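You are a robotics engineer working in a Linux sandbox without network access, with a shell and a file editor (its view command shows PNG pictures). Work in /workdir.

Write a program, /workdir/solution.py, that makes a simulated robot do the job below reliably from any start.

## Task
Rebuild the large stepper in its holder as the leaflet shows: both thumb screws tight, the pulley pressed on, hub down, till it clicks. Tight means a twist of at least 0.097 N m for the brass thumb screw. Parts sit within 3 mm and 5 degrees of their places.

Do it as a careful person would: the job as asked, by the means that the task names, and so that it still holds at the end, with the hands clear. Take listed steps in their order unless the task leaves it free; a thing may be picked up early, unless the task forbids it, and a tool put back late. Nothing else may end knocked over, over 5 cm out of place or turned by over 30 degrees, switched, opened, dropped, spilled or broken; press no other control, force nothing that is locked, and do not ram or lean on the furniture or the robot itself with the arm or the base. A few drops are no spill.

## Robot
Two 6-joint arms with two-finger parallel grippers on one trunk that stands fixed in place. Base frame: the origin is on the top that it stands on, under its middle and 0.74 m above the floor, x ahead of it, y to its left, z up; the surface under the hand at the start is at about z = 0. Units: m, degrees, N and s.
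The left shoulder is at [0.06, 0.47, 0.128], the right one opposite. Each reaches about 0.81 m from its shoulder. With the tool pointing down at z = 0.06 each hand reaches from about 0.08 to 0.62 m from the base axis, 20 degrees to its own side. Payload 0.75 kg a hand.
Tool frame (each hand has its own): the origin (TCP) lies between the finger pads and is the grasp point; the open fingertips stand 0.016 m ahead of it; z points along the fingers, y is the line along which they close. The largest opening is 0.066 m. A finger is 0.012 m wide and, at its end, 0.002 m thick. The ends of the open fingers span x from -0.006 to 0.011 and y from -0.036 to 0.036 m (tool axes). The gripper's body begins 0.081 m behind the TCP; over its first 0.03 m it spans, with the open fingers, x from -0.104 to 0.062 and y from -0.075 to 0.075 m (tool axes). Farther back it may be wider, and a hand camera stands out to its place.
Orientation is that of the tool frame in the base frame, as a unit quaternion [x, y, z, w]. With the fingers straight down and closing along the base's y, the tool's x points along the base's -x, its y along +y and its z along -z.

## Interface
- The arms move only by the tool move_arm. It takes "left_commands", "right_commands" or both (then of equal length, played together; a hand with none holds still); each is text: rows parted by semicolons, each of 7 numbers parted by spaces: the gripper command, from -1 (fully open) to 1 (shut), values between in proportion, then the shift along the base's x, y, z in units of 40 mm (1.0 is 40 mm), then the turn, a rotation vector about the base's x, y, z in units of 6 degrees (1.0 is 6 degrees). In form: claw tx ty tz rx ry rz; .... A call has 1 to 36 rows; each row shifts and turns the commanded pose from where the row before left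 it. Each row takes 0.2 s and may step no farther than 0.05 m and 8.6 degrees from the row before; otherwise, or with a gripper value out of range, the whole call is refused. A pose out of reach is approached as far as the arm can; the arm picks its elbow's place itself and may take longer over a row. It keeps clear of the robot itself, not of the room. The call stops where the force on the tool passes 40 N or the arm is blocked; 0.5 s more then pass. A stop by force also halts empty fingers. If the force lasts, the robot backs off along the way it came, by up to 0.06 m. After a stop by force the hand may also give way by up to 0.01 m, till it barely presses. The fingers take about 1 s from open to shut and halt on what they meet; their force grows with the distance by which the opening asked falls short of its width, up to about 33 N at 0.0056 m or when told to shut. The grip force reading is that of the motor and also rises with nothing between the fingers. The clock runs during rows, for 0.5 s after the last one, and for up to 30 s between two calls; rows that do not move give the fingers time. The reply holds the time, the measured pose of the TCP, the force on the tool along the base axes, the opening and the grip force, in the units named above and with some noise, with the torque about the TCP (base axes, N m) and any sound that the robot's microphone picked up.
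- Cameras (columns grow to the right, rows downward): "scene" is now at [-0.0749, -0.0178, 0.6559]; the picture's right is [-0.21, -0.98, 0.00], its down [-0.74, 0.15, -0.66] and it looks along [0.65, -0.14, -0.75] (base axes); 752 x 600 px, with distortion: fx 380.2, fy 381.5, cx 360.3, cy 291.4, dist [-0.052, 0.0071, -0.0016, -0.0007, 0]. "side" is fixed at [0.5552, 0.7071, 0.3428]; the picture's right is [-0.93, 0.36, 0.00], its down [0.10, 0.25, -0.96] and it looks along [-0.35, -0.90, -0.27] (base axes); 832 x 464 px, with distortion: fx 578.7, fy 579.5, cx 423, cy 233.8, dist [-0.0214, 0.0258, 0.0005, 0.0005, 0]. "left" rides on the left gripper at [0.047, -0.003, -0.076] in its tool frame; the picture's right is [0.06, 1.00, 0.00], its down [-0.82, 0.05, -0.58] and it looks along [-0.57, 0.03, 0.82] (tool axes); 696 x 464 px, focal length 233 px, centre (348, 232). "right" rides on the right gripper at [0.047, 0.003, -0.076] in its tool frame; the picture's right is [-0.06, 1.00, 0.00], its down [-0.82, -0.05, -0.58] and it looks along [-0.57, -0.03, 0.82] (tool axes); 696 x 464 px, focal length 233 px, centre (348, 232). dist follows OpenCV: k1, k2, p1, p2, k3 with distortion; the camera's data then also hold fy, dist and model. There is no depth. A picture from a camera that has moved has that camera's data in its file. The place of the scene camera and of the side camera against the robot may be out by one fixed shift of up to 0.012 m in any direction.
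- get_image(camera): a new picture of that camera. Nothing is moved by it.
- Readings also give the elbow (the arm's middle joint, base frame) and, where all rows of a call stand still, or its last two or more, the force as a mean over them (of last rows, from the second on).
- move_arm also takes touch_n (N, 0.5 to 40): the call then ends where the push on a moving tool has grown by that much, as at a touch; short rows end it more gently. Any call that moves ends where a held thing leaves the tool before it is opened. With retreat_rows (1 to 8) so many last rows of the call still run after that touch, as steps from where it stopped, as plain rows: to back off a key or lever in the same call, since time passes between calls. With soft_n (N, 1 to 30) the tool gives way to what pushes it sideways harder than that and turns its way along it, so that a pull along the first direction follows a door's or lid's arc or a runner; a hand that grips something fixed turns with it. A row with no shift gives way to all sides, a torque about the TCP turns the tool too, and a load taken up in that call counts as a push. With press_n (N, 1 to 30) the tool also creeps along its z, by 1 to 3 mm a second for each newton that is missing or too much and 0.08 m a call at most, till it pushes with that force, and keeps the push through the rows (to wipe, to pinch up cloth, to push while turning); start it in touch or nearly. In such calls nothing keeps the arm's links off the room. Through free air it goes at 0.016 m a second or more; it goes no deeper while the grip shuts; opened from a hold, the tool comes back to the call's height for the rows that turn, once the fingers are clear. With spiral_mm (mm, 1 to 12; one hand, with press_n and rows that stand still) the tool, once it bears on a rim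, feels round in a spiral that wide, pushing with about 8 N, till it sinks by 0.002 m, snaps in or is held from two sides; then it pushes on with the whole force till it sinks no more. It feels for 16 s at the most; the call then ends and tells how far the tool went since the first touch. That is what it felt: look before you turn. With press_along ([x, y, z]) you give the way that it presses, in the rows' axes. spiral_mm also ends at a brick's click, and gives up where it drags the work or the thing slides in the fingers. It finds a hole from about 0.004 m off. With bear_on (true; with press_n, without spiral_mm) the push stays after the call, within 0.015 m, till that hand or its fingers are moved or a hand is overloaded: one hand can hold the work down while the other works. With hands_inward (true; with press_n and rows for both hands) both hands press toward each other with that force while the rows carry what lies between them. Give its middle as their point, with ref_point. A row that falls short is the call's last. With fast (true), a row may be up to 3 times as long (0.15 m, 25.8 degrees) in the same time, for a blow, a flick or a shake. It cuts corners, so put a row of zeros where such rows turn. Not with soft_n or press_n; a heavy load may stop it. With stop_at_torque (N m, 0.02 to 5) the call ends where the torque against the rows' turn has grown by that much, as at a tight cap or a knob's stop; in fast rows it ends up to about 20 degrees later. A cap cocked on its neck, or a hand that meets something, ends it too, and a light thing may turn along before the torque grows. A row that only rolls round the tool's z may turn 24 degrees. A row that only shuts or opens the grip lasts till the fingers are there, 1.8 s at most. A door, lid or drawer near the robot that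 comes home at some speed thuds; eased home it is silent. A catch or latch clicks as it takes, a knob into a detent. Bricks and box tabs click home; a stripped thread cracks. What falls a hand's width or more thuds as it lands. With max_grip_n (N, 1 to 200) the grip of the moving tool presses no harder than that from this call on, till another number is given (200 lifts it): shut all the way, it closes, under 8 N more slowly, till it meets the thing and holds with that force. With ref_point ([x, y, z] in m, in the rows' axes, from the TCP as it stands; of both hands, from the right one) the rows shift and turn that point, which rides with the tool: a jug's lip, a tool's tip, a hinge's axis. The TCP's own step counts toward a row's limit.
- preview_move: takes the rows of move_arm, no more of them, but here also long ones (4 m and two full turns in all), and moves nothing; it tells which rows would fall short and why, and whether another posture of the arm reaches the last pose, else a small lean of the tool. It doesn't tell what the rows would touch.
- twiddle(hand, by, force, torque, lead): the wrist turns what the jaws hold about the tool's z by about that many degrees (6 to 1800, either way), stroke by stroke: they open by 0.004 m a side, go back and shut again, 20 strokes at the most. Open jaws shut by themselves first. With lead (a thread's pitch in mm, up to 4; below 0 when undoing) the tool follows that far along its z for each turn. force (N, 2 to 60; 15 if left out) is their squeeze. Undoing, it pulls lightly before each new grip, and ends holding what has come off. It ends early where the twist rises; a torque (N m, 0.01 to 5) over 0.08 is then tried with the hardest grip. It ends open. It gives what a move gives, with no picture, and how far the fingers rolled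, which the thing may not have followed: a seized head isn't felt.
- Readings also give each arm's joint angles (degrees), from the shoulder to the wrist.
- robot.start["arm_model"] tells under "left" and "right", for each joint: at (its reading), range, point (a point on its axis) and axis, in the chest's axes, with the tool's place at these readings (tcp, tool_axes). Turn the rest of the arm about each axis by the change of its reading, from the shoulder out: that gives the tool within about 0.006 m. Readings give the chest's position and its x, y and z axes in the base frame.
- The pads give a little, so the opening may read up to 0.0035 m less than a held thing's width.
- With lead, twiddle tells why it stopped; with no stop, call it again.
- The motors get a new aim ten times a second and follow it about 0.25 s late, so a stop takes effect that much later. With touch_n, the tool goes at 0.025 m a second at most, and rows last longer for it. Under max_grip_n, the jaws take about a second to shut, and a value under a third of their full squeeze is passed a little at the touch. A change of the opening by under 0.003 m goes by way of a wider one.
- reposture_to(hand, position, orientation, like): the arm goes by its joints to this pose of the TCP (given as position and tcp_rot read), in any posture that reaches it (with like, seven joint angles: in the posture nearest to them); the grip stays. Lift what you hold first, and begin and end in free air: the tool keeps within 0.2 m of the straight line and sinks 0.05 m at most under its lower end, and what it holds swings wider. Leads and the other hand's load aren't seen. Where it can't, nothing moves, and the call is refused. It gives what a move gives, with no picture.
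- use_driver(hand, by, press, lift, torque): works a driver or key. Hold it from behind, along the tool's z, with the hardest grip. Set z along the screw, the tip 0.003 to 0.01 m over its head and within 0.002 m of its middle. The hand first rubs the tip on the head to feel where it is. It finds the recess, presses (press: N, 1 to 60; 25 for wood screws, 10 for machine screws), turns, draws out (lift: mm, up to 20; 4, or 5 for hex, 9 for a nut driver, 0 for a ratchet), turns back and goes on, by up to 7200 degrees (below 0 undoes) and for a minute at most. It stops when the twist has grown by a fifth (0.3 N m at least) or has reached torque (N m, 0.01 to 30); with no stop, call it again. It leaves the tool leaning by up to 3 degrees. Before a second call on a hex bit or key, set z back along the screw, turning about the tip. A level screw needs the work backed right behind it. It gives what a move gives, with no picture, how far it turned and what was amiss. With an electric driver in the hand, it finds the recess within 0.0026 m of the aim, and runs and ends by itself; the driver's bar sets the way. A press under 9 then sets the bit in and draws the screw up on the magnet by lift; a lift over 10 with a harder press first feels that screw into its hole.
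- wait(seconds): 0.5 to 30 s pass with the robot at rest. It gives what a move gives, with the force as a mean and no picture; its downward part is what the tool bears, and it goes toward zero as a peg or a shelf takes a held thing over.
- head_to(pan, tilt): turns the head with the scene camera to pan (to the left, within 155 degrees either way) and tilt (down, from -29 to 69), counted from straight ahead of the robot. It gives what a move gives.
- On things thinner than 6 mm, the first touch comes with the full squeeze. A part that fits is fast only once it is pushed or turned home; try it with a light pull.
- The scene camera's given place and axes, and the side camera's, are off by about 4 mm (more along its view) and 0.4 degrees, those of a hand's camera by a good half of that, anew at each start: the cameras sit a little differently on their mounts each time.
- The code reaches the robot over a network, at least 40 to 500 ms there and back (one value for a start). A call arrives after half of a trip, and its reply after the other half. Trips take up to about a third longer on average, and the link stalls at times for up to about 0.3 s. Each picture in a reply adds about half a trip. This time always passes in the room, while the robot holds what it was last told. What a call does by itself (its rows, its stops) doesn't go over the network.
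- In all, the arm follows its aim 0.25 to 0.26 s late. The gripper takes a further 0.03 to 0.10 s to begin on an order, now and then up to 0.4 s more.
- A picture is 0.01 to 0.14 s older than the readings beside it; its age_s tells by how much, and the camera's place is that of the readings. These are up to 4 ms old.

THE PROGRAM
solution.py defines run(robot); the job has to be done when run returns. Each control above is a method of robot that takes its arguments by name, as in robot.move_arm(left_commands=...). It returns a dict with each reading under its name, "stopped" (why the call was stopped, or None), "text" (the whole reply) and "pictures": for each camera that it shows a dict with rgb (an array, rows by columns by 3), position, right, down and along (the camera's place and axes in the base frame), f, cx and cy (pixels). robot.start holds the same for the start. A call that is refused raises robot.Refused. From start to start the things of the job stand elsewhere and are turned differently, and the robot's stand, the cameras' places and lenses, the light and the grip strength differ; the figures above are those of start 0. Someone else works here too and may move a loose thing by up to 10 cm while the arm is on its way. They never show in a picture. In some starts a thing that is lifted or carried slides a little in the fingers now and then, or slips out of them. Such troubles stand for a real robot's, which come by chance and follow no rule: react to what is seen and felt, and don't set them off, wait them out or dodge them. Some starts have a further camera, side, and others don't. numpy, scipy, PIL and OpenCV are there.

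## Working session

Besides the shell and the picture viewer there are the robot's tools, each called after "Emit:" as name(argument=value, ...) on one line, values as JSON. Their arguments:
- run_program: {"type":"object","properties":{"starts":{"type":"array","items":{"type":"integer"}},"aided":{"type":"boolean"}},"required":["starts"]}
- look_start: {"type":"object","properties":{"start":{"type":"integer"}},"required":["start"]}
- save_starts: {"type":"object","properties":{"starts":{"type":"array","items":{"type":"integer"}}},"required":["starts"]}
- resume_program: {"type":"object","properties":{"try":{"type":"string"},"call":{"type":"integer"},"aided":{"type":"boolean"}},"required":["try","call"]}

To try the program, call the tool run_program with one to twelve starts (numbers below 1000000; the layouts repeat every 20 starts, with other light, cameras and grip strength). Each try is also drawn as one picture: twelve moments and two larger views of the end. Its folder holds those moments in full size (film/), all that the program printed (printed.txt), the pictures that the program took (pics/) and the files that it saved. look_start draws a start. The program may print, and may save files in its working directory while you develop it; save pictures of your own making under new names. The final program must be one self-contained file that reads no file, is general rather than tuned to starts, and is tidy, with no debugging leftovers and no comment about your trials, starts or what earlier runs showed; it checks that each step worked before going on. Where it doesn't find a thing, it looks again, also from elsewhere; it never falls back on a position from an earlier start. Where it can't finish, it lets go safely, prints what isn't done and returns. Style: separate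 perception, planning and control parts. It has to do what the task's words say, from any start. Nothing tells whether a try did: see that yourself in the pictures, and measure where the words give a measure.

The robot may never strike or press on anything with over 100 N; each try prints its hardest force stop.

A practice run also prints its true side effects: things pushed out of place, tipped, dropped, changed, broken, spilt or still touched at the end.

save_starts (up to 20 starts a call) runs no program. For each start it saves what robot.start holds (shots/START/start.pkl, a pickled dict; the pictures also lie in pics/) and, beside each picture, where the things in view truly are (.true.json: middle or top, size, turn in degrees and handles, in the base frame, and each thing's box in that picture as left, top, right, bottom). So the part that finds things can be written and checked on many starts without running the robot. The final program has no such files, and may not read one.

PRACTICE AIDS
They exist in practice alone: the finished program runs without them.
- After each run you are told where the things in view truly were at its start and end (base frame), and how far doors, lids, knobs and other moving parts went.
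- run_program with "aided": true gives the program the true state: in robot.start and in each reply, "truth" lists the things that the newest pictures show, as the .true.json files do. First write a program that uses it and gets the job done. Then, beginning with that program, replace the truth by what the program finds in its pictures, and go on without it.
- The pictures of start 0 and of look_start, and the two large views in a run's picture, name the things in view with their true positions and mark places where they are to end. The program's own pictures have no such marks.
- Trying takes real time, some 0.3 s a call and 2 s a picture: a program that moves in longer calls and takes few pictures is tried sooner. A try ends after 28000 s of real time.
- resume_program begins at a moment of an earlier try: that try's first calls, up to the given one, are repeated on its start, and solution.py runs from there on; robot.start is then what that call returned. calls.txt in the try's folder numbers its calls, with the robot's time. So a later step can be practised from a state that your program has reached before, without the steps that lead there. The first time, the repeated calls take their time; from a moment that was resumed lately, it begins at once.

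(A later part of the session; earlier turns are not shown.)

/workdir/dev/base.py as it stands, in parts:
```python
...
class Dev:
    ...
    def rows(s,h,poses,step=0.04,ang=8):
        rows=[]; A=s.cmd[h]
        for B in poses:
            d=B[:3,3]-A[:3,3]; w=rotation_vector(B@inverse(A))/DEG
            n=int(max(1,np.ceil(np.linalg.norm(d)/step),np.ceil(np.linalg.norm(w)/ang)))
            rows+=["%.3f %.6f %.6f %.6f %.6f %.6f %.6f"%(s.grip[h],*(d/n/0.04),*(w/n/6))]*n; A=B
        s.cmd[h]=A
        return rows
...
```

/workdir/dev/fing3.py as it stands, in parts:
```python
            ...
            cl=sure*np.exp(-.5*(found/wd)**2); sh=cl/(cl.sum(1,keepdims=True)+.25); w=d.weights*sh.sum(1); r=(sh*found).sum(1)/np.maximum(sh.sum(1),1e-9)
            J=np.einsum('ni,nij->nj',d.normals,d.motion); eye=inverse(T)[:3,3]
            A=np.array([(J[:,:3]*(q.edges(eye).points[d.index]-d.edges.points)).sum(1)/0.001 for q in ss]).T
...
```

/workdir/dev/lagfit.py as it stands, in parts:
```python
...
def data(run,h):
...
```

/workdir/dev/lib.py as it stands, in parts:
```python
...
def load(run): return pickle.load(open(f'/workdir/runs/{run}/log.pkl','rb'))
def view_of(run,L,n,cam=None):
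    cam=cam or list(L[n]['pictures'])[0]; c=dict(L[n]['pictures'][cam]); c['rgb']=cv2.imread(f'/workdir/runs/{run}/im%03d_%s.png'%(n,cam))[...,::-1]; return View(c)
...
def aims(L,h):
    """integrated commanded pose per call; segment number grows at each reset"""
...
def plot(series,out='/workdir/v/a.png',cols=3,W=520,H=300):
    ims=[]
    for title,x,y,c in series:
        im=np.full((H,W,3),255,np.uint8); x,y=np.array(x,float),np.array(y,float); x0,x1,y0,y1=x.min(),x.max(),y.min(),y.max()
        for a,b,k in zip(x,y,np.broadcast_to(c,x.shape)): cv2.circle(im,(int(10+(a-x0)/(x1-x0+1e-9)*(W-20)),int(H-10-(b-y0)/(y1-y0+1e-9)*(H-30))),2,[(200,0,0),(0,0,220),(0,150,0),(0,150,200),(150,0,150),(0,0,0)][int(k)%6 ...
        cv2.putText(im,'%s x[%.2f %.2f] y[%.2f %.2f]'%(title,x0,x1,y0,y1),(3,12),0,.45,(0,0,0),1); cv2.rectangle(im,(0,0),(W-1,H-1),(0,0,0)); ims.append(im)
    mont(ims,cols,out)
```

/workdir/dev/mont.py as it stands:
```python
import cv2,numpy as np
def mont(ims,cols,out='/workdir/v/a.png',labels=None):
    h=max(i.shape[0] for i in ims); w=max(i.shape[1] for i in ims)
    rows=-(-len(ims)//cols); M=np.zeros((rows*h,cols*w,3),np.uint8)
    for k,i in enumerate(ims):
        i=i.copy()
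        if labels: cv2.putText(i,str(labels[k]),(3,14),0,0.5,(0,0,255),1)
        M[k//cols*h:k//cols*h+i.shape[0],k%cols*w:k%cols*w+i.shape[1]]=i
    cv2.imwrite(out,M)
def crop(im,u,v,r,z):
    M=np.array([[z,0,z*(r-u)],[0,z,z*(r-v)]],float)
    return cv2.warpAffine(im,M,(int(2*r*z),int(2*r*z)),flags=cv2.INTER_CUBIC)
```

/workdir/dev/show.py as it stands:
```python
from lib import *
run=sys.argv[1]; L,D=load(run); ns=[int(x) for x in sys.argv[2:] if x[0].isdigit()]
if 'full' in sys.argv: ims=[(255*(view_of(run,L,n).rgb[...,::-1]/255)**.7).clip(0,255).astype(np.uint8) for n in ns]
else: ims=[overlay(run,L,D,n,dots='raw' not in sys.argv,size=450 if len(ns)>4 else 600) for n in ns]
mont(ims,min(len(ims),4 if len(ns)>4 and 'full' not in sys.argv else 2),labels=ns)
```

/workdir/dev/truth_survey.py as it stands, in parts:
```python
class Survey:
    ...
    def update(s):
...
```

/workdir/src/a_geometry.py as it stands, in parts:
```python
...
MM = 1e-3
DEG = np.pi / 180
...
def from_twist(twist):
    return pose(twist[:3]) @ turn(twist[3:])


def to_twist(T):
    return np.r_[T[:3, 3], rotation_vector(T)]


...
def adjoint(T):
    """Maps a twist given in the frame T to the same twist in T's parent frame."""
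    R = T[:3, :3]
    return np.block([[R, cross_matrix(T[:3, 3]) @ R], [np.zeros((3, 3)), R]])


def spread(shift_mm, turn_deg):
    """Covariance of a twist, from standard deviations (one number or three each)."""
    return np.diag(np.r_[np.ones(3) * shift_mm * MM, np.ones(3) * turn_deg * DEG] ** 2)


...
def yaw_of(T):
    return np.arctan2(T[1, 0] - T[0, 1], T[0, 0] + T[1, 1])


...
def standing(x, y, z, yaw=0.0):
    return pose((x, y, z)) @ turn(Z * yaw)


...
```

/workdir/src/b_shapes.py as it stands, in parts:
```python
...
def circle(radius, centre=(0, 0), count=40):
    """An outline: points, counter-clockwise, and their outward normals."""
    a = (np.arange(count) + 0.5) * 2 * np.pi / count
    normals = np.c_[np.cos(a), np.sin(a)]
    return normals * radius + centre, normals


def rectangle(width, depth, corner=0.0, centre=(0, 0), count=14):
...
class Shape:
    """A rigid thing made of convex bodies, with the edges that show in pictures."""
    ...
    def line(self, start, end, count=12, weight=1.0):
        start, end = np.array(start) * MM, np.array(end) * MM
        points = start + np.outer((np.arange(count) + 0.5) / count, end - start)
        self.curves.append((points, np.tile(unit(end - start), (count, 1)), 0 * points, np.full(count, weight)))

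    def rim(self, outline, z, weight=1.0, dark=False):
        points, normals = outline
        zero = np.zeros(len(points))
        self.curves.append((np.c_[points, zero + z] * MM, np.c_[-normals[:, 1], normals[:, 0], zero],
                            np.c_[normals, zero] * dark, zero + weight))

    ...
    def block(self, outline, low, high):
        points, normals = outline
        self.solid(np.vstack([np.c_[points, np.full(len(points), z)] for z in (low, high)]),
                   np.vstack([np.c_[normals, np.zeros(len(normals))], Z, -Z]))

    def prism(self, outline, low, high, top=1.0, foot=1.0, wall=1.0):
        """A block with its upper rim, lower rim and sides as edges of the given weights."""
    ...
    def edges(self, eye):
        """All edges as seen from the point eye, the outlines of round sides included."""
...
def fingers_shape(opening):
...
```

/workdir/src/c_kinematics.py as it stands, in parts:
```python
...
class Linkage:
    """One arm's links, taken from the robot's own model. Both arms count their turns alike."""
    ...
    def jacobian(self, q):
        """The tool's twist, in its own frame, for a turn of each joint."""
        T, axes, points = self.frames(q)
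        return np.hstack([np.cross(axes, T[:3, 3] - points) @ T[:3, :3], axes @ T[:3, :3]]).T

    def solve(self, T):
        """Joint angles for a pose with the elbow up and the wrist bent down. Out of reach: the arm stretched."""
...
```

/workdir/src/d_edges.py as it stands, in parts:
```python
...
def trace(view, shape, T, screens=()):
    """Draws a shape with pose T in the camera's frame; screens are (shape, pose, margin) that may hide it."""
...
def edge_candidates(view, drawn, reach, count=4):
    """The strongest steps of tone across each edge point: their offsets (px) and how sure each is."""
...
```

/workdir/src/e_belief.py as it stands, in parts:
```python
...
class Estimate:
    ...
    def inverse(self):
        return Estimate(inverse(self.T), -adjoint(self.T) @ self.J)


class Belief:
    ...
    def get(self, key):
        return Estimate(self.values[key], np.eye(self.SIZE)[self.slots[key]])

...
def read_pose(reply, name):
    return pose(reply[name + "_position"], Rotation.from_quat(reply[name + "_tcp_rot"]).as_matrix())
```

```bash
cd /workdir && grep -v "vis   0" runs/006_start14/printed.txt | awk '/^\[255/{f=1} f' | grep -v "holder  \|rear end\|rotor" | cut -c1-170 | head -44; grep -v "vis   0" runs/006_start8/printed.txt | awk '/set_in \[.stator/{f=1} /install \[.rotor/{f=0} f' | grep -v "holder  " | cut -c1-170 | tail -32
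```

```text
[255   280]  move r pos [320.4  64.1 162.6] lag [ 0.21 -0.66  1.79 -0.82 -1.25  0.08] F [0.3, 1.2, 3.0] open 13.3
[256   280]    r thumb screw   sup 0.82 vis  72 sur 0.4 ok  d[ 0.2 -0.4  0.1 -0.2 -0.1  0. ] seat[-1.  -0.1 58.6  0.2  0.6  0. ]
[256   280]    r front end cap sup 0.73 vis  79 sur 1.2 ok  d[ 0.   0.1 -0.2 -0.1 -0.1  0.2] seat[ 0.5 -0.2 -2.6 -0.2  2.3 -0.2]
[257   282] STOP stopped in row 3 (right hand): the force on the tool changed by as much as was asked; the commanded pose now lies on the row's line, as far along as t
[257   282]  move r pos [318.5  62.3 156.9] lag [0. 0. 0. 0. 0. 0.] F [-5.6, -7.3, -2.5] open 13.3
[258   282]    r thumb screw   sup 0.79 vis  67 sur 0.4 ok  d[ 0.1 -0.4  0.  -0.2 -0.   0. ] seat[-3.8  1.9 53.1  0.4  1.1  0. ]
[258   282]    r front end cap sup 0.82 vis  84 sur 1.5 ok  d[-0.5 -0.2  0.4 -0.2  0.   6.2] seat[ 0.  -0.5 -2.  -0.2  2.3  5.8]
[258   282]  steer [-0.09  0.77 -0.94  1.02 -0.63  6.02]
[259   283]  move r pos [317.   62.5 159. ] lag [-0.21  0.28 -0.16 -0.16  0.55 -0.19] F [-0.2, 1.0, 1.7] open 13.3
[260   283]    r thumb screw   sup 0.81 vis  70 sur 0.2 ok  d[ 0.1 -0.1  0.  -0.  -0.   0. ] seat[ 1.3 -1.  55.1 -1.1 -0.3  0. ]
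[260   283]    r front end cap sup 0.82 vis  86 sur 1.9 ok  d[ 0.3 -0.1  0.2  0.2 -0.  -0.5] seat[ 0.4 -0.5 -1.8 -0.   2.3  5.2]
[260   283]  steer [-0.56 -0.78 -2.92 -0.3   1.17 -0.14]
[261   285]  move r pos [315.3  58.9 157.9] lag [-0.24  0.31 -0.24 -0.08  0.57  0.18] F [-2.7, -3.6, -0.5] open 13.3
[262   285]    r thumb screw   sup 0.79 vis  70 sur 0.5 ok  d[ 0.1 -0.2  0.  -0.2 -0.   0. ] seat[-3.5  2.8 54.1  0.   0.5  0. ]
[262   285]    r front end cap sup 0.80 vis  81 sur 1.4 ok  d[ 0.3  0.3 -0.3  0.3 -0.2  5.7] seat[ 0.5 -0.1 -2.2  0.3  2.  11. ]
[262   285]  steer [ 0.3   1.5  -2.48  0.68  0.23  5.63]
[263   287]  move r pos [315.4  57.8 164.7] lag [-0.16  0.28 -0.04 -0.1  -0.03 -0.53] F [-6.4, -9.1, -2.3] open 13.3
[264   287]    r thumb screw   sup 0.79 vis  75 sur 0.5 ok  d[ 0.1 -0.2  0.1 -0.2 -0.   0. ] seat[-1.5  1.5 60.9 -0.1 -0.   0. ]
[264   287]    r front end cap sup 0.78 vis  78 sur 2.8 ok  d[-0.2  0.   0.3 -0.3 -0.   1.2] seat[ 0.3 -0.1 -1.9  0.1  2.  12.2]
[264   287]  steer [ 0.97  0.96 -8.86 -0.07 -0.15  0.96]
[265   288]  move r pos [316.1  58.4 157.2] lag [-0.    0.26  0.77 -0.3  -0.22 -0.42] F [-1.3, -0.6, 2.1] open 13.3
[266   288]    r thumb screw   sup 0.79 vis  68 sur 0.4 ok  d[ 0.1 -0.1  0.  -0.1 -0.   0. ] seat[-0.5  0.8 53.2  0.2  0.1  0. ]
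[266   288]    r front end cap sup 0.80 vis  83 sur 1.7 ok  d[ 0.5 -0.2  0.  -0.  -0.2  0.1] seat[ 1.  -0.2 -2.1  0.2  1.8 11.9]
[267   291]  move r pos [315.9  59.9 152.9] lag [ 0.11  0.37  1.23 -0.92 -0.37 -0.37] F [3.1, 2.3, 7.7] open 13.3
[268   291]    r thumb screw   sup 0.78 vis  68 sur 1.1 ok  d[-0.1 -1.4  0.1 -1.2  0.  -0. ] seat[ 0.4  1.  49.   0.5  0.7 -0. ]
[268   291]    r front end cap sup 0.81 vis  87 sur 0.8 ok  d[ 0.2 -0.  -0.1 -0.  -0.1  0.2] seat[ 0.9 -0.2 -2.2  0.2  1.7 12.1]
[269   293]  move r pos [315.8  59.6 153.3] lag [-0.15 -1.6   0.84 -0.1  -0.04 -0.65] F [4.3, 6.3, -2.2] open 13.3
[270   293]    r thumb screw   sup 0.77 vis  68 sur 0.5 ok  d[ 0.1 -0.5  0.  -0.4 -0.1  0. ] seat[ 0.2  0.5 49.6  0.1  0.5  0. ]
[270   293]    r front end cap sup 0.77 vis  87 sur 1.1 ok  d[ 0.1  0.  -0.  -0.1 -0.1  0.2] seat[ 0.9 -0.1 -2.2  0.1  1.6 12.3]
[270   293]  steer [ 0.28 -0.24  2.05  0.58 -0.07  0.21]
[271   295]  move r pos [316.1  59.3 155.7] lag [-0.07 -1.81  1.35 -0.1  -0.38 -0.55] F [6.8, 10.5, 0.1] open 13.3
[272   295]    r thumb screw   sup 0.79 vis  70 sur 0.3 ok  d[ 0.  -0.2  0.  -0.2 -0.   0. ] seat[ 0.6 -0.  52.4 -0.   0.3  0. ]
[272   295]    r front end cap sup 0.84 vis  84 sur 1.6 ok  d[ 0.2 -0.2  0.1  0.1 -0.  -0.1] seat[ 1.1 -0.3 -2.1  0.3  1.6 12.1]
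[272   295]  steer [ 0.26 -0.44 -0.42  0.28  0.07 -0.31]
[273   296]  move r pos [315.9  58.7 155.6] lag [-0.06 -1.46  0.68 -0.48  0.25  0.15] F [6.8, 10.8, 0.6] open 13.3
[274   296]    r thumb screw   sup 0.79 vis  70 sur 0.3 ok  d[ 0.1 -0.1  0.  -0.1 -0.   0. ] seat[ 0.2 -0.  52.1 -0.1  0.2  0. ]
[274   296]    r front end cap sup 0.82 vis  85 sur 0.8 ok  d[ 0.1 -0.1  0.   0.   0.1 -0.1] seat[ 1.  -0.3 -2.2  0.2  1.7 12.1]
[275   299]  move r pos [315.5  59.2 152.9] lag [ 0.1   0.33  1.12 -0.89 -0.33 -0.52] F [4.4, 4.9, 9.2] open 13.7
[276   299]    r thumb screw   sup 0.78 vis  69 sur 0.8 ok  d[ 0.3 -1.1  0.1 -0.9 -0.2 -0. ] seat[ 0.4  0.8 49.4 -0.   0.3  0. ]
[276   299]    r front end cap sup 0.82 vis  85 sur 0.6 ok  d[ 0.1 -0.1  0.   0.1 -0.   0.1] seat[ 1.  -0.2 -2.2  0.3  1.6 12.2]
[277   301]  move r pos [314.8  58.1 153. ] lag [-0.15  0.43 -0.31 -0.07  0.34 -0.56] F [-5.2, -6.9, -1.6] open 13.3
[278   301]    r thumb screw   sup 0.79 vis  68 sur 1.1 ok  d[ 0.4 -0.5  0.1 -0.4 -0.2  0. ] seat[-0.9  1.5 49.4 -0.   0.7  0. ]
[278   301]    r front end cap sup 0.80 vis  81 sur 1.7 ok  d[-0.2  0.3  0.1 -0.1  0.   0.2] seat[ 0.7  0.1 -2.1  0.1  1.6 12.3]
[278   301]  steer [ 1.34  0.65  2.4   0.59 -0.04 -0.01]
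[ 70    88]    l stator        sup 0.81 vis 175 sur 0.4 ok  d[ 0.   0.1 -0.   0.1 -0.   0. ] seat[-2.1  1.5  4.3 -0.   0.5  0.4]
[ 70    88]    l rear end cap  sup 0.85 vis  40 sur 0.4 ok  d[ 0.1 -0.  -0.  -0.1  0.   0. ] seat[-0.2 -0.5  1.5  0.5  0.6  0. ]
[ 70    88]  steer [ 2.17 -1.54  1.59  0.18 -0.51 -0.32]
[ 71    89]  move l pos [394.3  40.2  73.7] lag [ 0.   -1.35 -0.83 -0.2   0.46  0.23] F [-0.9, 0.4, -7.3] open 56.4
[ 72    89]    l stator        sup 0.80 vis 175 sur 0.4 ok  d[ 0.  0.  0.  0. -0.  0.] seat[ 1.   0.4  5.8  0.1  0.1 -0.1]
[ 72    89]    l rear end cap  sup 0.84 vis  38 sur 0.4 ok  d[-0.  -0.1 -0.  -0.1 -0.   0.1] seat[-0.3 -0.6  1.6  0.4  0.5  0.1]
[ 72    89]  steer [-0.93 -0.42 -0.14 -0.03 -0.17  0.13]
[ 73    90]  move l pos [393.5  40.8  75.4] lag [ 0.08 -1.35 -0.52 -0.31  0.19 -0.39] F [-0.9, 2.2, -7.0] open 56.4
[ 74    90]    l stator        sup 0.79 vis 175 sur 0.3 ok  d[ 0.  0. -0.  0. -0.  0.] seat[ 0.1 -0.5  7.5 -0.1  0.5 -0.1]
[ 74    90]    l rear end cap  sup 0.76 vis  37 sur 0.6 ok  d[-0.1 -0.1 -0.   0.  -0.   0.1] seat[-0.3 -0.6  1.6  0.5  0.5  0.1]
[ 74    90]  steer [-0.16  0.6  -1.96  0.19 -0.5   0.2 ]
[ 75    92]  move l pos [395.   39.1  73.7] lag [ 0.58 -1.42  0.05 -0.19  0.21 -0.33] F [7.6, -11.5, -3.4] open 56.4
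[ 76    92]    l stator        sup 0.82 vis 175 sur 0.2 ok  d[-0.  0. -0.  0. -0.  0.] seat[ 2.1  1.6  5.6  0.2 -0.2 -0.1]
[ 76    92]    l rear end cap  sup 0.84 vis  39 sur 0.4 ok  d[ 0.   0.  -0.  -0.1  0.  -0. ] seat[-0.2 -0.5  1.5  0.4  0.5  0.1]
[ 76    92]  steer [-2.13 -1.52  0.05 -0.22  0.18  0.07]
[ 77    93]  move l pos [394.8  40.5  73.7] lag [ 0.54 -1.43  0.07 -0.3   0.57 -0.22] F [8.1, -11.1, -3.9] open 56.4
[ 78    93]    l stator        sup 0.80 vis 175 sur 0.2 ok  d[-0.  0. -0.  0. -0. -0.] seat[0.2 0.9 5.8 0.1 0.3 0. ]
[ 78    93]    l rear end cap  sup 0.86 vis  38 sur 0.3 ok  d[ 0.  -0.  -0.  -0.1  0.   0. ] seat[-0.2 -0.6  1.6  0.3  0.5  0.1]
[ 79    96]  move l pos [395.   40.4  67.5] lag [ 0.51  0.65  0.31 -0.2  -0.23 -0.14] F [0.7, -0.6, 7.2] open 56.4
[ 80    96]    l stator        sup 0.80 vis 167 sur 0.2 ok  d[-0.  -0.1  0.  -0.1 -0.   0. ] seat[ 0.5  1.  -0.4 -0.1  0.2  0.2]
[ 80    96]    l rear end cap  sup 0.75 vis  38 sur 1.0 ok  d[ 0.2  0.1 -0.   0.   0.   0. ] seat[-0.1 -0.4  1.5  0.4  0.6  0.1]
[ 81    98]  move l pos [395.   40.3  67.5] lag [ 0.45  0.82  0.22 -0.04 -0.25 -0.11] F [-0.6, 0.7, 7.2] open 56.4
[ 82    98]    l stator        sup 0.80 vis 167 sur 0.4 ok  d[ 0.  -0.  -0.  -0.1  0.   0. ] seat[ 0.6  0.8 -0.5 -0.3  0.1  0.2]
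[ 82    98]    l rear end cap  sup 0.71 vis  38 sur 0.9 ok  d[ 0.2  0.1 -0.   0.   0.   0. ] seat[-0.1 -0.4  1.5  0.4  0.6  0.1]
[ 82    98] == let_go ['stator']
[ 83    99]  move l pos [395.   40.3  67.4] lag [ 0.45  0.82  0.2  -0.04 -0.24 -0.11] F [-2.3, 0.6, 6.3] open 56.4
[ 84   101]  move l pos [394.5  40.9  67.6] lag [ 0.47  0.8   0.28 -0.08 -0.54 -0.08] F [-4.9, 6.4, -1.0] open 66.0
[ 85   101]    l rear end cap  sup 0.81 vis  35 sur 0.7 ok  d[ 0.1 -0.1 -1.5 -2.4 -0.1  0.3] seat[-0.1 -0.6  0.  -2.   0.4  0.4]
[ 85   101]    l stator        sup 0.78 vis 175 sur 0.7 ok  d[ 0.3  0.2 -0.2 -0.1 -0.4 -0. ] seat[ 0.5 -0.   0.9  1.9 -0.   0. ]
[ 86   104]  move l pos [396.4  39.5 107.7] lag [ 0.45 -1.47  0.45 -0.2  -0.1   0.4 ] F [-1.2, 0.0, -3.5] open 66.0
[ 87   104]    l rear end cap  sup 0.87 vis  31 sur 0.8 ok  d[ 0.1  0.2 -0.2 -0.3 -0.3 -0.2] seat[-0.1 -0.5 -0.1 -2.3  0.1  0.2]
[ 87   104]    l stator        sup 0.79 vis 159 sur 0.5 ok  d[-0.  -0.  -0.   0.  -0.1 -0.1] seat[ 0.4 -0.2  1.1  2.3  0.1  0.1]
```

```bash
cd /workdir && python3 - <<'E'
import sys; sys.path.insert(0,'dev')
from lib import *
for r in ('006_start14','006_start1','006_start8'):
    L,D=load(r); seen={}
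    for n,e in enumerate(L):
        for t in e.get('truth') or []:
            if t['name'] in ('rear end cap','wound stator','toothed rotor','front end cap','motor holder'):
                key=(tuple(t['centre']),t['yaw'],t['tilt'],tuple(t['foot_top_z']))
                seen.setdefault(t['name'],[])
                if not seen[t['name']] or seen[t['name']][-1][1]!=key: seen[t['name']].append((n,key))
    print(r)
    for k,v in seen.items():
        if r=='006_start14': print(k); [print('   ',x) for x in v[-7:]]
        else: print(k, v[-2:] if r!='006_start1' else [x for x in v if x[0]<160][-2:])
E
cat shots/14/pics/*scene*.json | head -c 600; ls shots/14/pics
```

```text
006_start14
motor holder
    (0, ((0.34, 0.045, 0.009), -94.0, 0, (0.0, 0.017)))
rear end cap
    (42, ((0.337, 0.046, 0.027), -94.0, 0, (0.017, 0.036)))
    (44, ((0.337, 0.046, 0.021), -94.0, 0, (0.012, 0.031)))
    (46, ((0.337, 0.045, 0.021), -94.0, 0, (0.012, 0.031)))
    (67, ((0.336, 0.046, 0.021), -94.0, 0, (0.012, 0.031)))
    (157, ((0.336, 0.045, 0.021), -94.0, 0, (0.012, 0.031)))
    (169, ((0.336, 0.046, 0.021), -94.0, 0, (0.012, 0.031)))
    (225, ((0.336, 0.045, 0.021), -94.0, 0, (0.012, 0.031)))
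wound stator
    (77, ((0.339, 0.046, 0.048), 86.0, 0, (0.028, 0.068)))
    (79, ((0.339, 0.045, 0.048), 86.0, 0, (0.028, 0.068)))
    (82, ((0.34, 0.045, 0.048), 86.0, 0, (0.028, 0.068)))
    (157, ((0.339, 0.045, 0.048), 86.0, 0, (0.028, 0.068)))
    (169, ((0.34, 0.046, 0.048), 86.0, 0, (0.028, 0.068)))
    (225, ((0.34, 0.045, 0.048), 86.0, 1, (0.028, 0.069)))
    (230, ((0.34, 0.045, 0.048), 86.0, 0, (0.028, 0.068)))
toothed rotor
    (167, ((0.339, 0.045, 0.068), -48.0, 1, (0.025, 0.11)))
    (169, ((0.34, 0.046, 0.064), -48.0, 1, (0.021, 0.107)))
    (172, ((0.34, 0.046, 0.064), -48.0, 0, (0.021, 0.106)))
    (213, ((0.34, 0.045, 0.064), -48.0, 0, (0.021, 0.106)))
    (225, ((0.34, 0.045, 0.064), -48.0, 1, (0.021, 0.107)))
    (227, ((0.34, 0.045, 0.064), -48.0, 1, (0.021, 0.106)))
    (230, ((0.34, 0.045, 0.064), -48.0, 0, (0.021, 0.106)))
front end cap
    (283, ((0.34, 0.045, 0.076), 100.0, 0, (0.065, 0.086)))
    (284, ((0.34, 0.045, 0.076), 100.0, 0, (0.066, 0.086)))
    (289, ((0.34, 0.045, 0.076), 101.0, 0, (0.066, 0.086)))
    (293, ((0.34, 0.045, 0.076), 101.0, 0, (0.065, 0.086)))
    (294, ((0.34, 0.045, 0.076), 102.0, 0, (0.066, 0.086)))
    (295, ((0.34, 0.045, 0.076), 104.0, 0, (0.066, 0.086)))
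    (300, ((0.34, 0.045, 0.076), 104.0, 0, (0.065, 0.086)))
006_start1
motor holder [(0, ((0.312, 0.061, 0.009), 86.0, 0, (0.0, 0.017)))]
rear end cap [(71, ((0.316, 0.061, 0.021), 86.0, 0, (0.012, 0.031))), (120, ((0.316, 0.06, 0.021), 86.0, 0, (0.012, 0.031)))]
wound stator [(71, ((0.313, 0.061, 0.048), 86.0, 0, (0.028, 0.068))), (126, ((0.313, 0.06, 0.048), 86.0, 0, (0.028, 0.068)))]
toothed rotor [(130, ((0.313, 0.06, 0.064), 176.0, 1, (0.021, 0.107))), (133, ((0.313, 0.06, 0.064), 176.0, 0, (0.021, 0.106)))]
front end cap [(0, ((0.255, -0.222, 0.019), -155.0, 0, (0.009, 0.029)))]
006_start8
motor holder [(0, ((0.392, 0.042, 0.009), -86.0, 0, (0.0, 0.017)))]
rear end cap [(242, ((0.389, 0.03, 0.038), -86.0, 43, (0.012, 0.064))), (243, ((0.389, 0.03, 0.038), -85.0, 43, (0.012, 0.064)))]
wound stator [(240, ((0.391, 0.04, 0.049), -87.0, 2, (0.028, 0.07))), (242, ((0.394, 0.012, 0.057), -89.0, 44, (0.023, 0.092)))]
toothed rotor [(240, ((0.391, 0.039, 0.065), 139.0, 4, (0.021, 0.108))), (242, ((0.394, 0.001, 0.068), 147.0, 45, (0.022, 0.115)))]
front end cap [(241, ((0.391, 0.038, 0.077), 95.0, 3, (0.065, 0.089))), (242, ((0.394, -0.009, 0.078), 88.0, 44, (0.049, 0.107)))]
{"position": [-0.0841, -0.017, 0.6447], "right": [-0.218, -0.9759, 0.0], "down": [-0.8141, 0.1819, -0.5515], "along": [0.5382, -0.1202, -0.8342], "f": 330.4, "cx": 360.3, "cy": 291.4, "fy": 331.5, "dist": [-0.052, 0.0071, -0.0016, -0.0007, 0], "model": "radial", "age_s": 0.092}{"time_s": 0.0, "things": [{"name": "motor holder", "centre": [0.34, 0.045, 0.009], "size": [0.13, 0.11, 0.017], "yaw": -94.0, "tilt": 0, "foot_top_z": [0.0, 0.017], "box": [268, 275, 328, 325]}, {"name": "rear end cap", "centre": [0.225, 0.244, 0.018], "size": [0.056, 0.063, 0.018], "yaw": -113.0, "tilt": 0, "foot_top_z000_left.json
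000_left.png
000_left.true.json
000_right.json
000_right.png
000_right.true.json
000_scene.json
000_scene.png
000_scene.true.json
000_side.json
000_side.png
000_side.true.json
```

```bash
cd /workdir && python3 dev/show.py 006_start14 139 233 248 254 raw >/dev/null 2>&1 || python3 dev/show.py 006_start14 178 233 248 254 raw; ls v/a.png
```

```text
v/a.png
```

View /workdir/v/a.png

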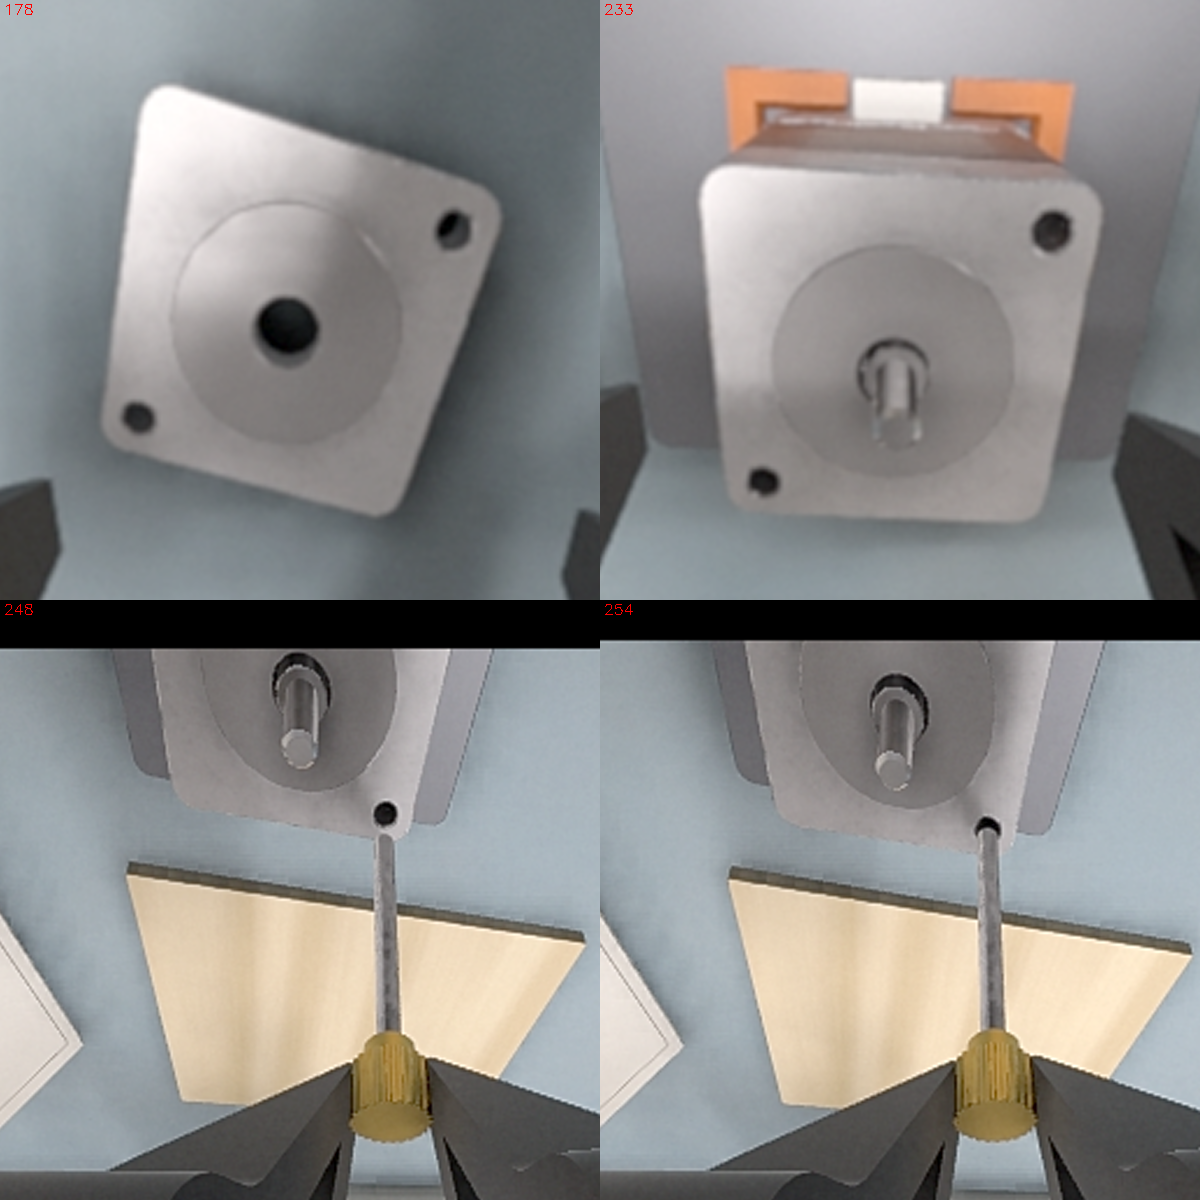

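```bash
cd /workdir
cat > dev/bundle.py <<'E'
from lib import *
def holder(p):
    shape = Shape()
    plate, top, outer, inner, chamfer, gap = p['Hh'],p['HH'],p['Ho'],p['Hi'],p['Ht'],p['Hg']
    shape.prism(rectangle(130+p['Hw'], 110+p['Hw'], p['Hc'], count=22), 0, p['Hp'], foot=0.5, wall=0)
    wall, middle, stub = outer - inner, (outer + inner) / 2, (outer + gap) / 2
    for width, depth, centre in ((wall, 2 * outer, (middle, 0)), (wall, 2 * outer, (-middle, 0)),(2 * outer, wall, (0, middle)), (outer - gap, wall, (stub, -middle)),(outer - gap, wall, (-stub, -middle))):
        shape.block(rectangle(width, depth, centre=centre, count=2), plate, top)
    for half, z, weight in ((outer, top, 1), (p['Ho2'], plate, 1), (inner, plate, 1), (chamfer, top, 0.5)):
        corners = [(gap, -half), (half, -half), (half, half), (-half, half), (-half, -half), (-gap, -half)]
        for a, b, count in zip(corners, corners[1:], (6, 18, 18, 18, 6)): shape.line((*a, z), (*b, z), count, weight)
    for x, z in itertools.product((gap, -gap), (plate, top)): shape.line((x, -inner, z), (x, -outer, z), 2, 0.5)
    return shape
def housing(p,k,low,high):
    s=Shape(); s.prism(rectangle(p[k+'w'],p[k+'w'],p[k+'c']),low+p[k+'b'],high-p[k+'t'],foot=.6)
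    for g in (1,-1): s.rim(circle(p[k+'r'],(g*p['hx'],g*p['hx']),16),high-p[k+'z'],2,dark=True)
    return s
def rear(p):
    s=housing(p,'R',0,16)
    for r,z,w in ((p['R1'],p['R1z'],.5),(p['R2'],p['R2z'],.5),(p['R3'],p['R3z'],1)): s.rim(circle(r),z,w)
    s.prism(rectangle(p['pw'],p['pd'],centre=(0,-28.2-p['pd']/2),count=5),p['p0'],p['p1'],top=2,foot=.5,wall=0); return s
def stator(p):
    s=housing(p,'S',0,40); s.rim(circle(p['S1']),p['S1z']); return s
def front(p):
    s=housing(p,'F',2.5,18.5); s.prism(circle(p['F1']),18.5,p['F1z'],top=.7,foot=0,wall=0); s.rim(circle(p['F2'],count=20),p['F2z'],dark=True); return s
def rotor(p):
    s=Shape()
    for r,a,b in ((p['ob'],0,p['o1']),(p['oR'],p['o2'],p['o3']),(p['ob'],p['o4'],p['o5']),(p['oc'],p['o5'],p['o6']),(p['os'],p['o6'],p['o7'])): s.prism(circle(r,count=32 if r>6 else 12),a,b)
    return s
P=dict(Hh=12,HH=17,Ho=36.2,Ho2=36.2,Hi=29.3,Ht=30.3,Hg=11.1,Hw=0,Hc=5,Hp=12,hx=21.55,R1=24.5,R1z=16,R2=21,R2z=18.5,R3=13.3,R3z=16,pw=18.2,pd=7,p0=4,p1=10,S1=25,S1z=40,F1=19,F1z=20.1,F2=5.5,F2z=20.1,
 ob=12.6,o1=8,oR=16,o2=13.5,o3=44.2,o4=49.5,o5=57.2,oc=5.1,o6=67.6,os=3.17,o7=85)
for k in 'RSF': P.update({k+'w':56.4,k+'c':5.3,k+'b':0.,k+'t':.2,k+'r':2.8,k+'z':0.})
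P0=dict(P); SIG={k:.6 for k in P}; SIG.update(Hw=.1,Hh=.1,Rz=.15,Sz=.15,Fz=.15,Rw=.15,Sw=.15,Fw=.15,o7=.2)
B={'holder':holder,'rear end cap':rear,'stator':stator,'front end cap':front,'rotor':rotor}; SEAT={'holder':0,'rear end cap':12,'stator':28,'front end cap':65.5,'rotor':21}
pics=[]
for run,nmax in (('006_start14',256),('006_start1',162),('006_start8',236)):
    L,D=load(run); last=None
    for n in sorted({d['n'] for d in D if d['n']<nmax}):
        ds={d['kind']:d for d in D if d['n']==n and d['kind'] in B and d['sup']>.6}
        if not ds: continue
        any_=next(iter(ds.values())); key=any_['T']
        if last is not None and np.abs(key-last).max()<.006: continue
        last=key; v=view_of(run,L,n); poses={any_['kind']:any_['T'],**dict(any_['others'])}; poses.update({k:d['T'] for k,d in ds.items()})
        H=poses['holder']; items=[]
        for k,T in poses.items():
            if k not in B: continue
            rel=inverse(H)@T; seated=np.linalg.norm(rel[:2,3])<.005 and abs(rel[2,3]/MM-SEAT[k])<2.0 and 'holder' in ds
            if seated and k!='holder': items.append([k,standing(*(rel[:2,3]*.5),SEAT[k]*MM,yaw_of(rel)),True,k in ds])
            else: items.append([k,rel,k=='holder',k in ds])
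        pics.append(dict(run=run,n=n,v=v,H=H,items=items,scr=[(fingers_shape(any_['opening']),any_['tool'],.8*MM)]))
print(len(pics))
keys=list(P)
for it in range(6):
    S={k:f(P) for k,f in B.items()}; dS={k:{} for k in B}
    for key in keys:
        Q=dict(P); Q[key]+=.05
        for k,f in B.items():
            if key[0] in {'holder':'H','rear end cap':'Rph','stator':'Sh','front end cap':'Fh','rotor':'o'}[k]: dS[k][key]=f(Q)
    A=np.diag([4/SIG[k]**2 for k in keys]); b=np.array([4*(P0[k]-P[k])/SIG[k]**2 for k in keys]); back=[]; sup={k:[] for k in B}
    for c in pics:
        m=6+6*len(c['items']); N=np.zeros((m+len(keys),)*2); r=np.zeros(m+len(keys)); N[:6,:6]=np.linalg.inv(spread(5,3))
        for i,(k,rel,seated,use) in enumerate(c['items']):
            sl=slice(6+6*i,12+6*i)
            C=spread(.001,.001) if k=='holder' else spread((.6,.6,.05),(.1,.1,3) if k!='rotor' else (.4,.4,3)) if seated else spread(3,3)
            N[sl,sl]+=np.linalg.inv(C)
            if seated: r[sl]+=np.linalg.inv(C)@to_twist(inverse(rel)@standing(0,0,SEAT[k]*MM,yaw_of(rel)))
            if not use: continue
            T=c['H']@rel; d=trace(c['v'],S[k],T,c['scr']+[(S[o],c['H']@R,0.) for o,R,_,_ in c['items'] if o!=k and np.linalg.norm((R-rel)[:3,3])<.12])
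            if len(d.pixels)<6: continue
            found,sure=edge_candidates(c['v'],d,3); w=(1.2,1.,.8,.7,.6,.6)[it]; cl=sure*np.exp(-.5*(found/w)**2); sh=cl/(cl.sum(1,keepdims=True)+.25); W=d.weights[:,None]*sh/.8**2
            Jp=np.einsum('ni,nij->nj',d.normals,d.motion); J=np.zeros((len(Jp),len(r))); J[:,:6]=Jp@adjoint(inverse(rel)); J[:,sl]=Jp
            eye=inverse(T)[:3,3]
            for key,s in dS[k].items(): J[:,m+keys.index(key)]=(Jp[:,:3]*(s.edges(eye).points[d.index]-d.edges.points)).sum(1)/.05
            N+=J.T@(J*W.sum(1)[:,None]); r+=J.T@(W*found).sum(1); sup[k].append(d.weights@(np.sqrt(sure)*np.exp(-.5*(found/.7)**2)).max(1)/d.weights.sum())
        Ni=np.linalg.inv(N[:m,:m]); A+=N[m:,m:]-N[m:,:m]@Ni@N[:m,m:]; b+=r[m:]-N[m:,:m]@Ni@r[:m]; back.append((Ni,N[:m,m:],r[:m]))
    x=np.linalg.solve(A,b)*(it>0)
    for k,dx in zip(keys,x): P[k]+=dx
    for c,(Ni,Nx,r) in zip(pics,back):
        s=Ni@(r-Nx@x); c['H']=c['H']@from_twist(s[:6])
        for i,item in enumerate(c['items']): item[1]=item[1]@from_twist(s[6+6*i:12+6*i])
    print(it,{k:round(np.mean(v),3) for k,v in sup.items()})
print(' '.join('%s=%.2f'%(k,P[k]) for k in keys))
for run in ('006_start14','006_start1','006_start8'):
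    for k in list(B)[1:]:
        a=np.array([i[1][:2,3]/MM for c in pics if c['run']==run for i in c['items'] if i[0]==k and i[2] and i[3]])
        if len(a): print(run,k,len(a),a.mean(0),a.std(0))
E
time python3 dev/bundle.py
```

```text
123
0 {'holder': np.float64(0.787), 'rear end cap': np.float64(0.671), 'stator': np.float64(0.666), 'front end cap': np.float64(0.806), 'rotor': np.float64(0.611)}
1 {'holder': np.float64(0.757), 'rear end cap': np.float64(0.758), 'stator': np.float64(0.767), 'front end cap': np.float64(0.838), 'rotor': np.float64(0.636)}
2 {'holder': np.float64(0.791), 'rear end cap': np.float64(0.79), 'stator': np.float64(0.794), 'front end cap': np.float64(0.857), 'rotor': np.float64(0.677)}
3 {'holder': np.float64(0.804), 'rear end cap': np.float64(0.8), 'stator': np.float64(0.778), 'front end cap': np.float64(0.861), 'rotor': np.float64(0.689)}
4 {'holder': np.float64(0.806), 'rear end cap': np.float64(0.8), 'stator': np.float64(0.823), 'front end cap': np.float64(0.862), 'rotor': np.float64(0.698)}
5 {'holder': np.float64(0.81), 'rear end cap': np.float64(0.817), 'stator': np.float64(0.771), 'front end cap': np.float64(0.864), 'rotor': np.float64(0.704)}
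Hh=12.04 HH=16.49 Ho=36.11 Ho2=35.92 Hi=29.26 Ht=30.30 Hg=11.06 Hw=-0.04 Hc=4.52 Hp=11.76 hx=21.65 R1=24.72 R1z=17.60 R2=21.00 R2z=18.73 R3=13.30 R3z=16.00 pw=18.26 pd=7.17 p0=3.57 p1=9.50 S1=25.09 S1z=39.79 F1=19.02 F1z=20.18 F2=5.67 F2z=20.37 ob=12.84 o1=7.96 oR=16.00 o2=13.89 o3=44.32 o4=48.71 o5=56.55 oc=5.15 o6=67.72 os=3.14 o7=84.95 Rw=56.55 Rc=5.09 Rb=0.09 Rt=-0.39 Rr=2.80 Rz=0.00 Sw=56.36 Sc=4.88 Sb=0.42 St=-0.41 Sr=2.83 Sz=0.08 Fw=56.50 Fc=4.94 Fb=0.09 Ft=0.18 Fr=2.88 Fz=0.07
006_start14 rear end cap 17 [ 0.08 -0.07] [0.18 0.22]
006_start14 stator 13 [ 0.15 -0.35] [0.27 0.19]
006_start14 front end cap 5 [0.18 0.07] [0.18 0.12]
006_start14 rotor 7 [ 0.05 -0.07] [0.13 0.07]
006_start1 rear end cap 17 [-0.1  -0.19] [0.23 0.21]
006_start1 stator 17 [-0.12 -0.36] [0.31 0.11]
006_start1 rotor 2 [-0.06 -0.15] [0.02 0.14]
006_start8 rear end cap 14 [0.02 0.01] [0.16 0.22]
006_start8 stator 11 [0.49 0.  ] [0.42 0.13]
006_start8 rotor 4 [-0.01  0.06] [0.13 0.23]
real	0m22.597s
user	0m34.884s
sys	0m1.933s
```

```bash
cd /workdir && cat > dev/tau2.py <<'E'
from lib import *
S=[]
for run,h,nmax in (('006_start14','left',999),('006_start14','right',999),('006_start8','left',999),('006_start1','left',999)):
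    L,D=load(run); k=Linkage(L[0]['arm_model'][h],np.array([0,0,.128])); R=[]
    for n,e,A,seg in aims(L,h):
        if e['stopped']: continue
        T=read_pose(e,h); q=k.solve(T); w=np.r_[np.array(e[h+'_contact_force'])@T[:3,:3],np.array(e[h+'_wrist_torque'])@T[:3,:3]]
        J=k.jacobian(q); Ji=np.linalg.inv(J); M=np.c_[Ji[:,:3]@T[:3,:3].T*MM,Ji[:,3:]*DEG]/DEG
        R.append(dict(lag=(k.solve(A)-q)/DEG,tau=-J.T@w,M=M,seg=seg,g=(T[:3,:3]@J[:3])[2],n=n))
    ns=max(r['seg'] for r in R)+1; A=[];b=[];jj=[]
    for r in R:
        for j in range(6):
            a=np.zeros(18+6*ns); a[j]=1; a[6+j]=r['tau'][j]; a[12+j]=r['g'][j]; a[18+6*r['seg']:24+6*r['seg']]=r['M'][j]; A.append(a); b.append(r['lag'][j]); jj.append(j)
    A,b,jj=map(np.array,(A,b,jj)); pri=np.r_[[.1]*6,[10]*6,[.01,3,3,3,3,.01],np.tile([6,6,6,1,1,1],ns)]
    x=np.linalg.solve(A.T@A/.04+np.diag(1/pri**2),A.T@b/.04); res=b-A@x
    print(run,h,len(b),'\n c',x[:6],'deg/Nm',x[6:12],'g',x[12:18],'\n d',x[18:].reshape(-1,6)[:3].ravel(),'\n rms',np.array([res[jj==j].std() for j in range(6)]))
    S+=[(f'{h} j{j}',A[jj==j,6+j],res[jj==j]+A[jj==j,6+j]*x[6+j],0) for j in range(6)]
plot(S,cols=6,W=330,H=230)
E
python3 dev/tau2.py
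```

```text
006_start14 left 432 
 c [ 0.19  0.11  0.03  0.04 -0.11  0.  ] deg/Nm [ 0.33  0.24  0.21  0.06 -0.01  1.82] g [ 0.    2.05  2.44 -0.94 -0.69 -0.  ] 
 d [ -0.95  -0.84  -8.9   -1.01   0.81   0.14  -5.01   3.57  -9.13   0.66   1.05   0.13  -4.16   2.02 -10.76  -1.1    1.13   0.09] 
 rms [0.16 0.6  0.28 0.12 0.33 0.16]
006_start14 right 462 
 c [ 0.15  0.11 -0.01  0.1   0.13  0.01] deg/Nm [ 0.1   0.29  0.21  0.39 -0.05  2.33] g [0.   3.16 0.13 1.23 2.79 0.  ] 
 d [  2.22  -0.4   -7.3    0.14   1.06   0.2    0.24  -2.02 -16.74   0.27   1.87   0.08   0.78  -1.18 -12.18   0.25   1.28  -0.02] 
 rms [0.13 0.6  0.32 0.16 0.25 0.21]
006_start8 left 264 
 c [-0.01 -0.04 -0.   -0.01 -0.13 -0.  ] deg/Nm [0.24 0.28 0.2  0.07 0.13 3.56] g [ 0.    2.28  1.75  0.87 -0.96 -0.  ] 
 d [  0.56   0.44  -8.72  -1.1    0.8   -0.12  -0.37   4.41 -12.29  -1.32   1.03  -0.25] 
 rms [0.16 0.57 0.33 0.11 0.34 0.17]
006_start1 left 420 
 c [-0.12  0.05 -0.1  -0.03 -0.2  -0.  ] deg/Nm [ 0.47  0.32  0.18 -0.17 -0.03  2.92] g [ 0.    2.48  0.2   2.95  3.44 -0.  ] 
 d [  1.54   0.16 -10.03  -1.23   0.98  -0.11] 
 rms [0.2  0.46 0.29 0.17 0.31 0.22]
```

```bash
cd /workdir && cat > dev/lagfit2.py <<'E'
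from lagfit import *
A=[];b=[];jj=[];info=[]; sets=[]
for run,h,nmax in (('006_start14','left',999),('006_start14','right',256),('006_start8','left',999),('006_start8','right',170),('006_start1','left',999),('006_start1','right',163)):
    R=[r for r in data(run,h) if r['n']<nmax]; L,D=load(run); kinds={}
    for d in D:
        if d['kind']!='holder' and d['n'] not in kinds: kinds[d['n']]=d['kind']
    for r in R:
        r['kind']=kinds.get(r['n']+1) if r['gf']>10 else None
    sets.append((run,h,[r for r in R if r['F'][2]<4.5 and (r['gf']<10 or r['kind'])]))
K=['rear end cap','stator','rotor','front end cap','thumb screw']
base=18+len(K)*3+2; off=base; rows=[]
for si,(run,h,R) in enumerate(sets):
    ns=max(r['seg'] for r in R)+1
    for r in R:
        for j in np.flatnonzero(r['ok']):
            a={j:1,6+j:r['head'][j],12+j:r['g'][j]}
            if r['kind'] and j in (1,2,4): a[18+K.index(r['kind'])*3+(1,2,4).index(j)]=r['g'][j]
            if j==1: a[base-2]=np.sin(r['q'][1]+0.2)*.3
            if j==2: a[base-1]=np.sin(r['q'][1]+r['q'][2])*.3
            a[off+j]=r['head'][j]
            for c in range(6): a[off+6+6*r['seg']+c]=r['M'][j][c]
            rows.append((a,r['lag'][j],j,si,r))
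    sets[si]+=(off,ns); off+=6+6*ns
A=np.zeros((len(rows),off)); b=np.array([r[1] for r in rows]); jj=np.array([r[2] for r in rows])
for i,r in enumerate(rows):
    for c,v in r[0].items(): A[i,c]=v
pri=np.r_[[.03]*6,[1]*6,[.01,3,3,3,3,.01],[3]*15,3,3]
for s in sets: pri=np.r_[pri,[.1]*6,np.tile([6,6,8,1,1,1],s[4])]
w=np.ones(len(b))
for _ in range(4):
    x=np.linalg.solve((A.T*w)@A/.04+np.diag(1/pri**2),(A.T*w)@b/.04); res=b-A@x; w=1/np.maximum(1,np.abs(res)/.25)**2
print('c',x[:6],'h',x[6:12],'g',x[12:18],'links',x[base-2:base]); print(dict(zip(K,x[18:33].reshape(-1,3).round(2).tolist())))
for s in sets: print(s[0],s[1],'dh',x[s[3]:s[3]+6],'d0',x[s[3]+6:s[3]+12])
print('mad',np.array([np.median(np.abs(res[jj==j]))*1.48 for j in range(6)]),'rms',np.array([res[jj==j].std() for j in range(6)]))
S=[]
for j in range(6):
    m=jj==j; hd=np.array([r[4]['head'][j] for r in rows])[m]; dq=np.array([abs(r[4]['dq'][j]) for r in rows])[m]
    S.append((f'j{j} eff h vs log10 dq',np.log10(dq),(res[m]*hd+x[6+j]).clip(-.5,1.6),hd>0))
plot(S,cols=3,W=500,H=330)
E
python3 dev/lagfit2.py
```

```text
c [-0.01 -0.01 -0.   -0.01 -0.02  0.  ] h [0.24 0.66 0.4  0.09 0.07 0.25] g [ 0.    1.82 -0.02  1.76  2.16  0.  ] links [-0.99 -1.28]
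{'rear end cap': [0.23, 0.23, 0.37], 'stator': [1.13, 0.08, 1.36], 'rotor': [0.34, -0.1, 2.56], 'front end cap': [0.08, 0.79, -3.69], 'thumb screw': [0.43, -1.13, 1.71]}
006_start14 left dh [-0.01  0.03  0.03 -0.   -0.   -0.05] d0 [ 1.22 -1.11 -7.35 -1.06  0.51  0.08]
006_start14 right dh [-0.   -0.11  0.04  0.04  0.07  0.03] d0 [-0.78 -0.56 -5.08 -0.04  1.16  0.1 ]
006_start8 left dh [-0.04  0.1   0.02 -0.02  0.    0.01] d0 [ 0.9  -0.31 -7.49 -1.09  0.63  0.01]
006_start8 right dh [ 0.04 -0.04 -0.   -0.01 -0.02 -0.05] d0 [ 0.98  1.1  -7.4   1.16  0.49 -0.09]
006_start1 left dh [ 0.02  0.07 -0.08  0.02 -0.05  0.01] d0 [ 0.89  0.14 -9.44 -1.21  0.87 -0.07]
006_start1 right dh [-0.01 -0.04 -0.01 -0.03  0.01  0.05] d0 [ 1.3  -0.36 -7.26  0.97  0.78  0.1 ]
mad [0.09 0.18 0.21 0.13 0.21 0.17] rms [0.12 0.2  0.26 0.17 0.24 0.2 ]
```

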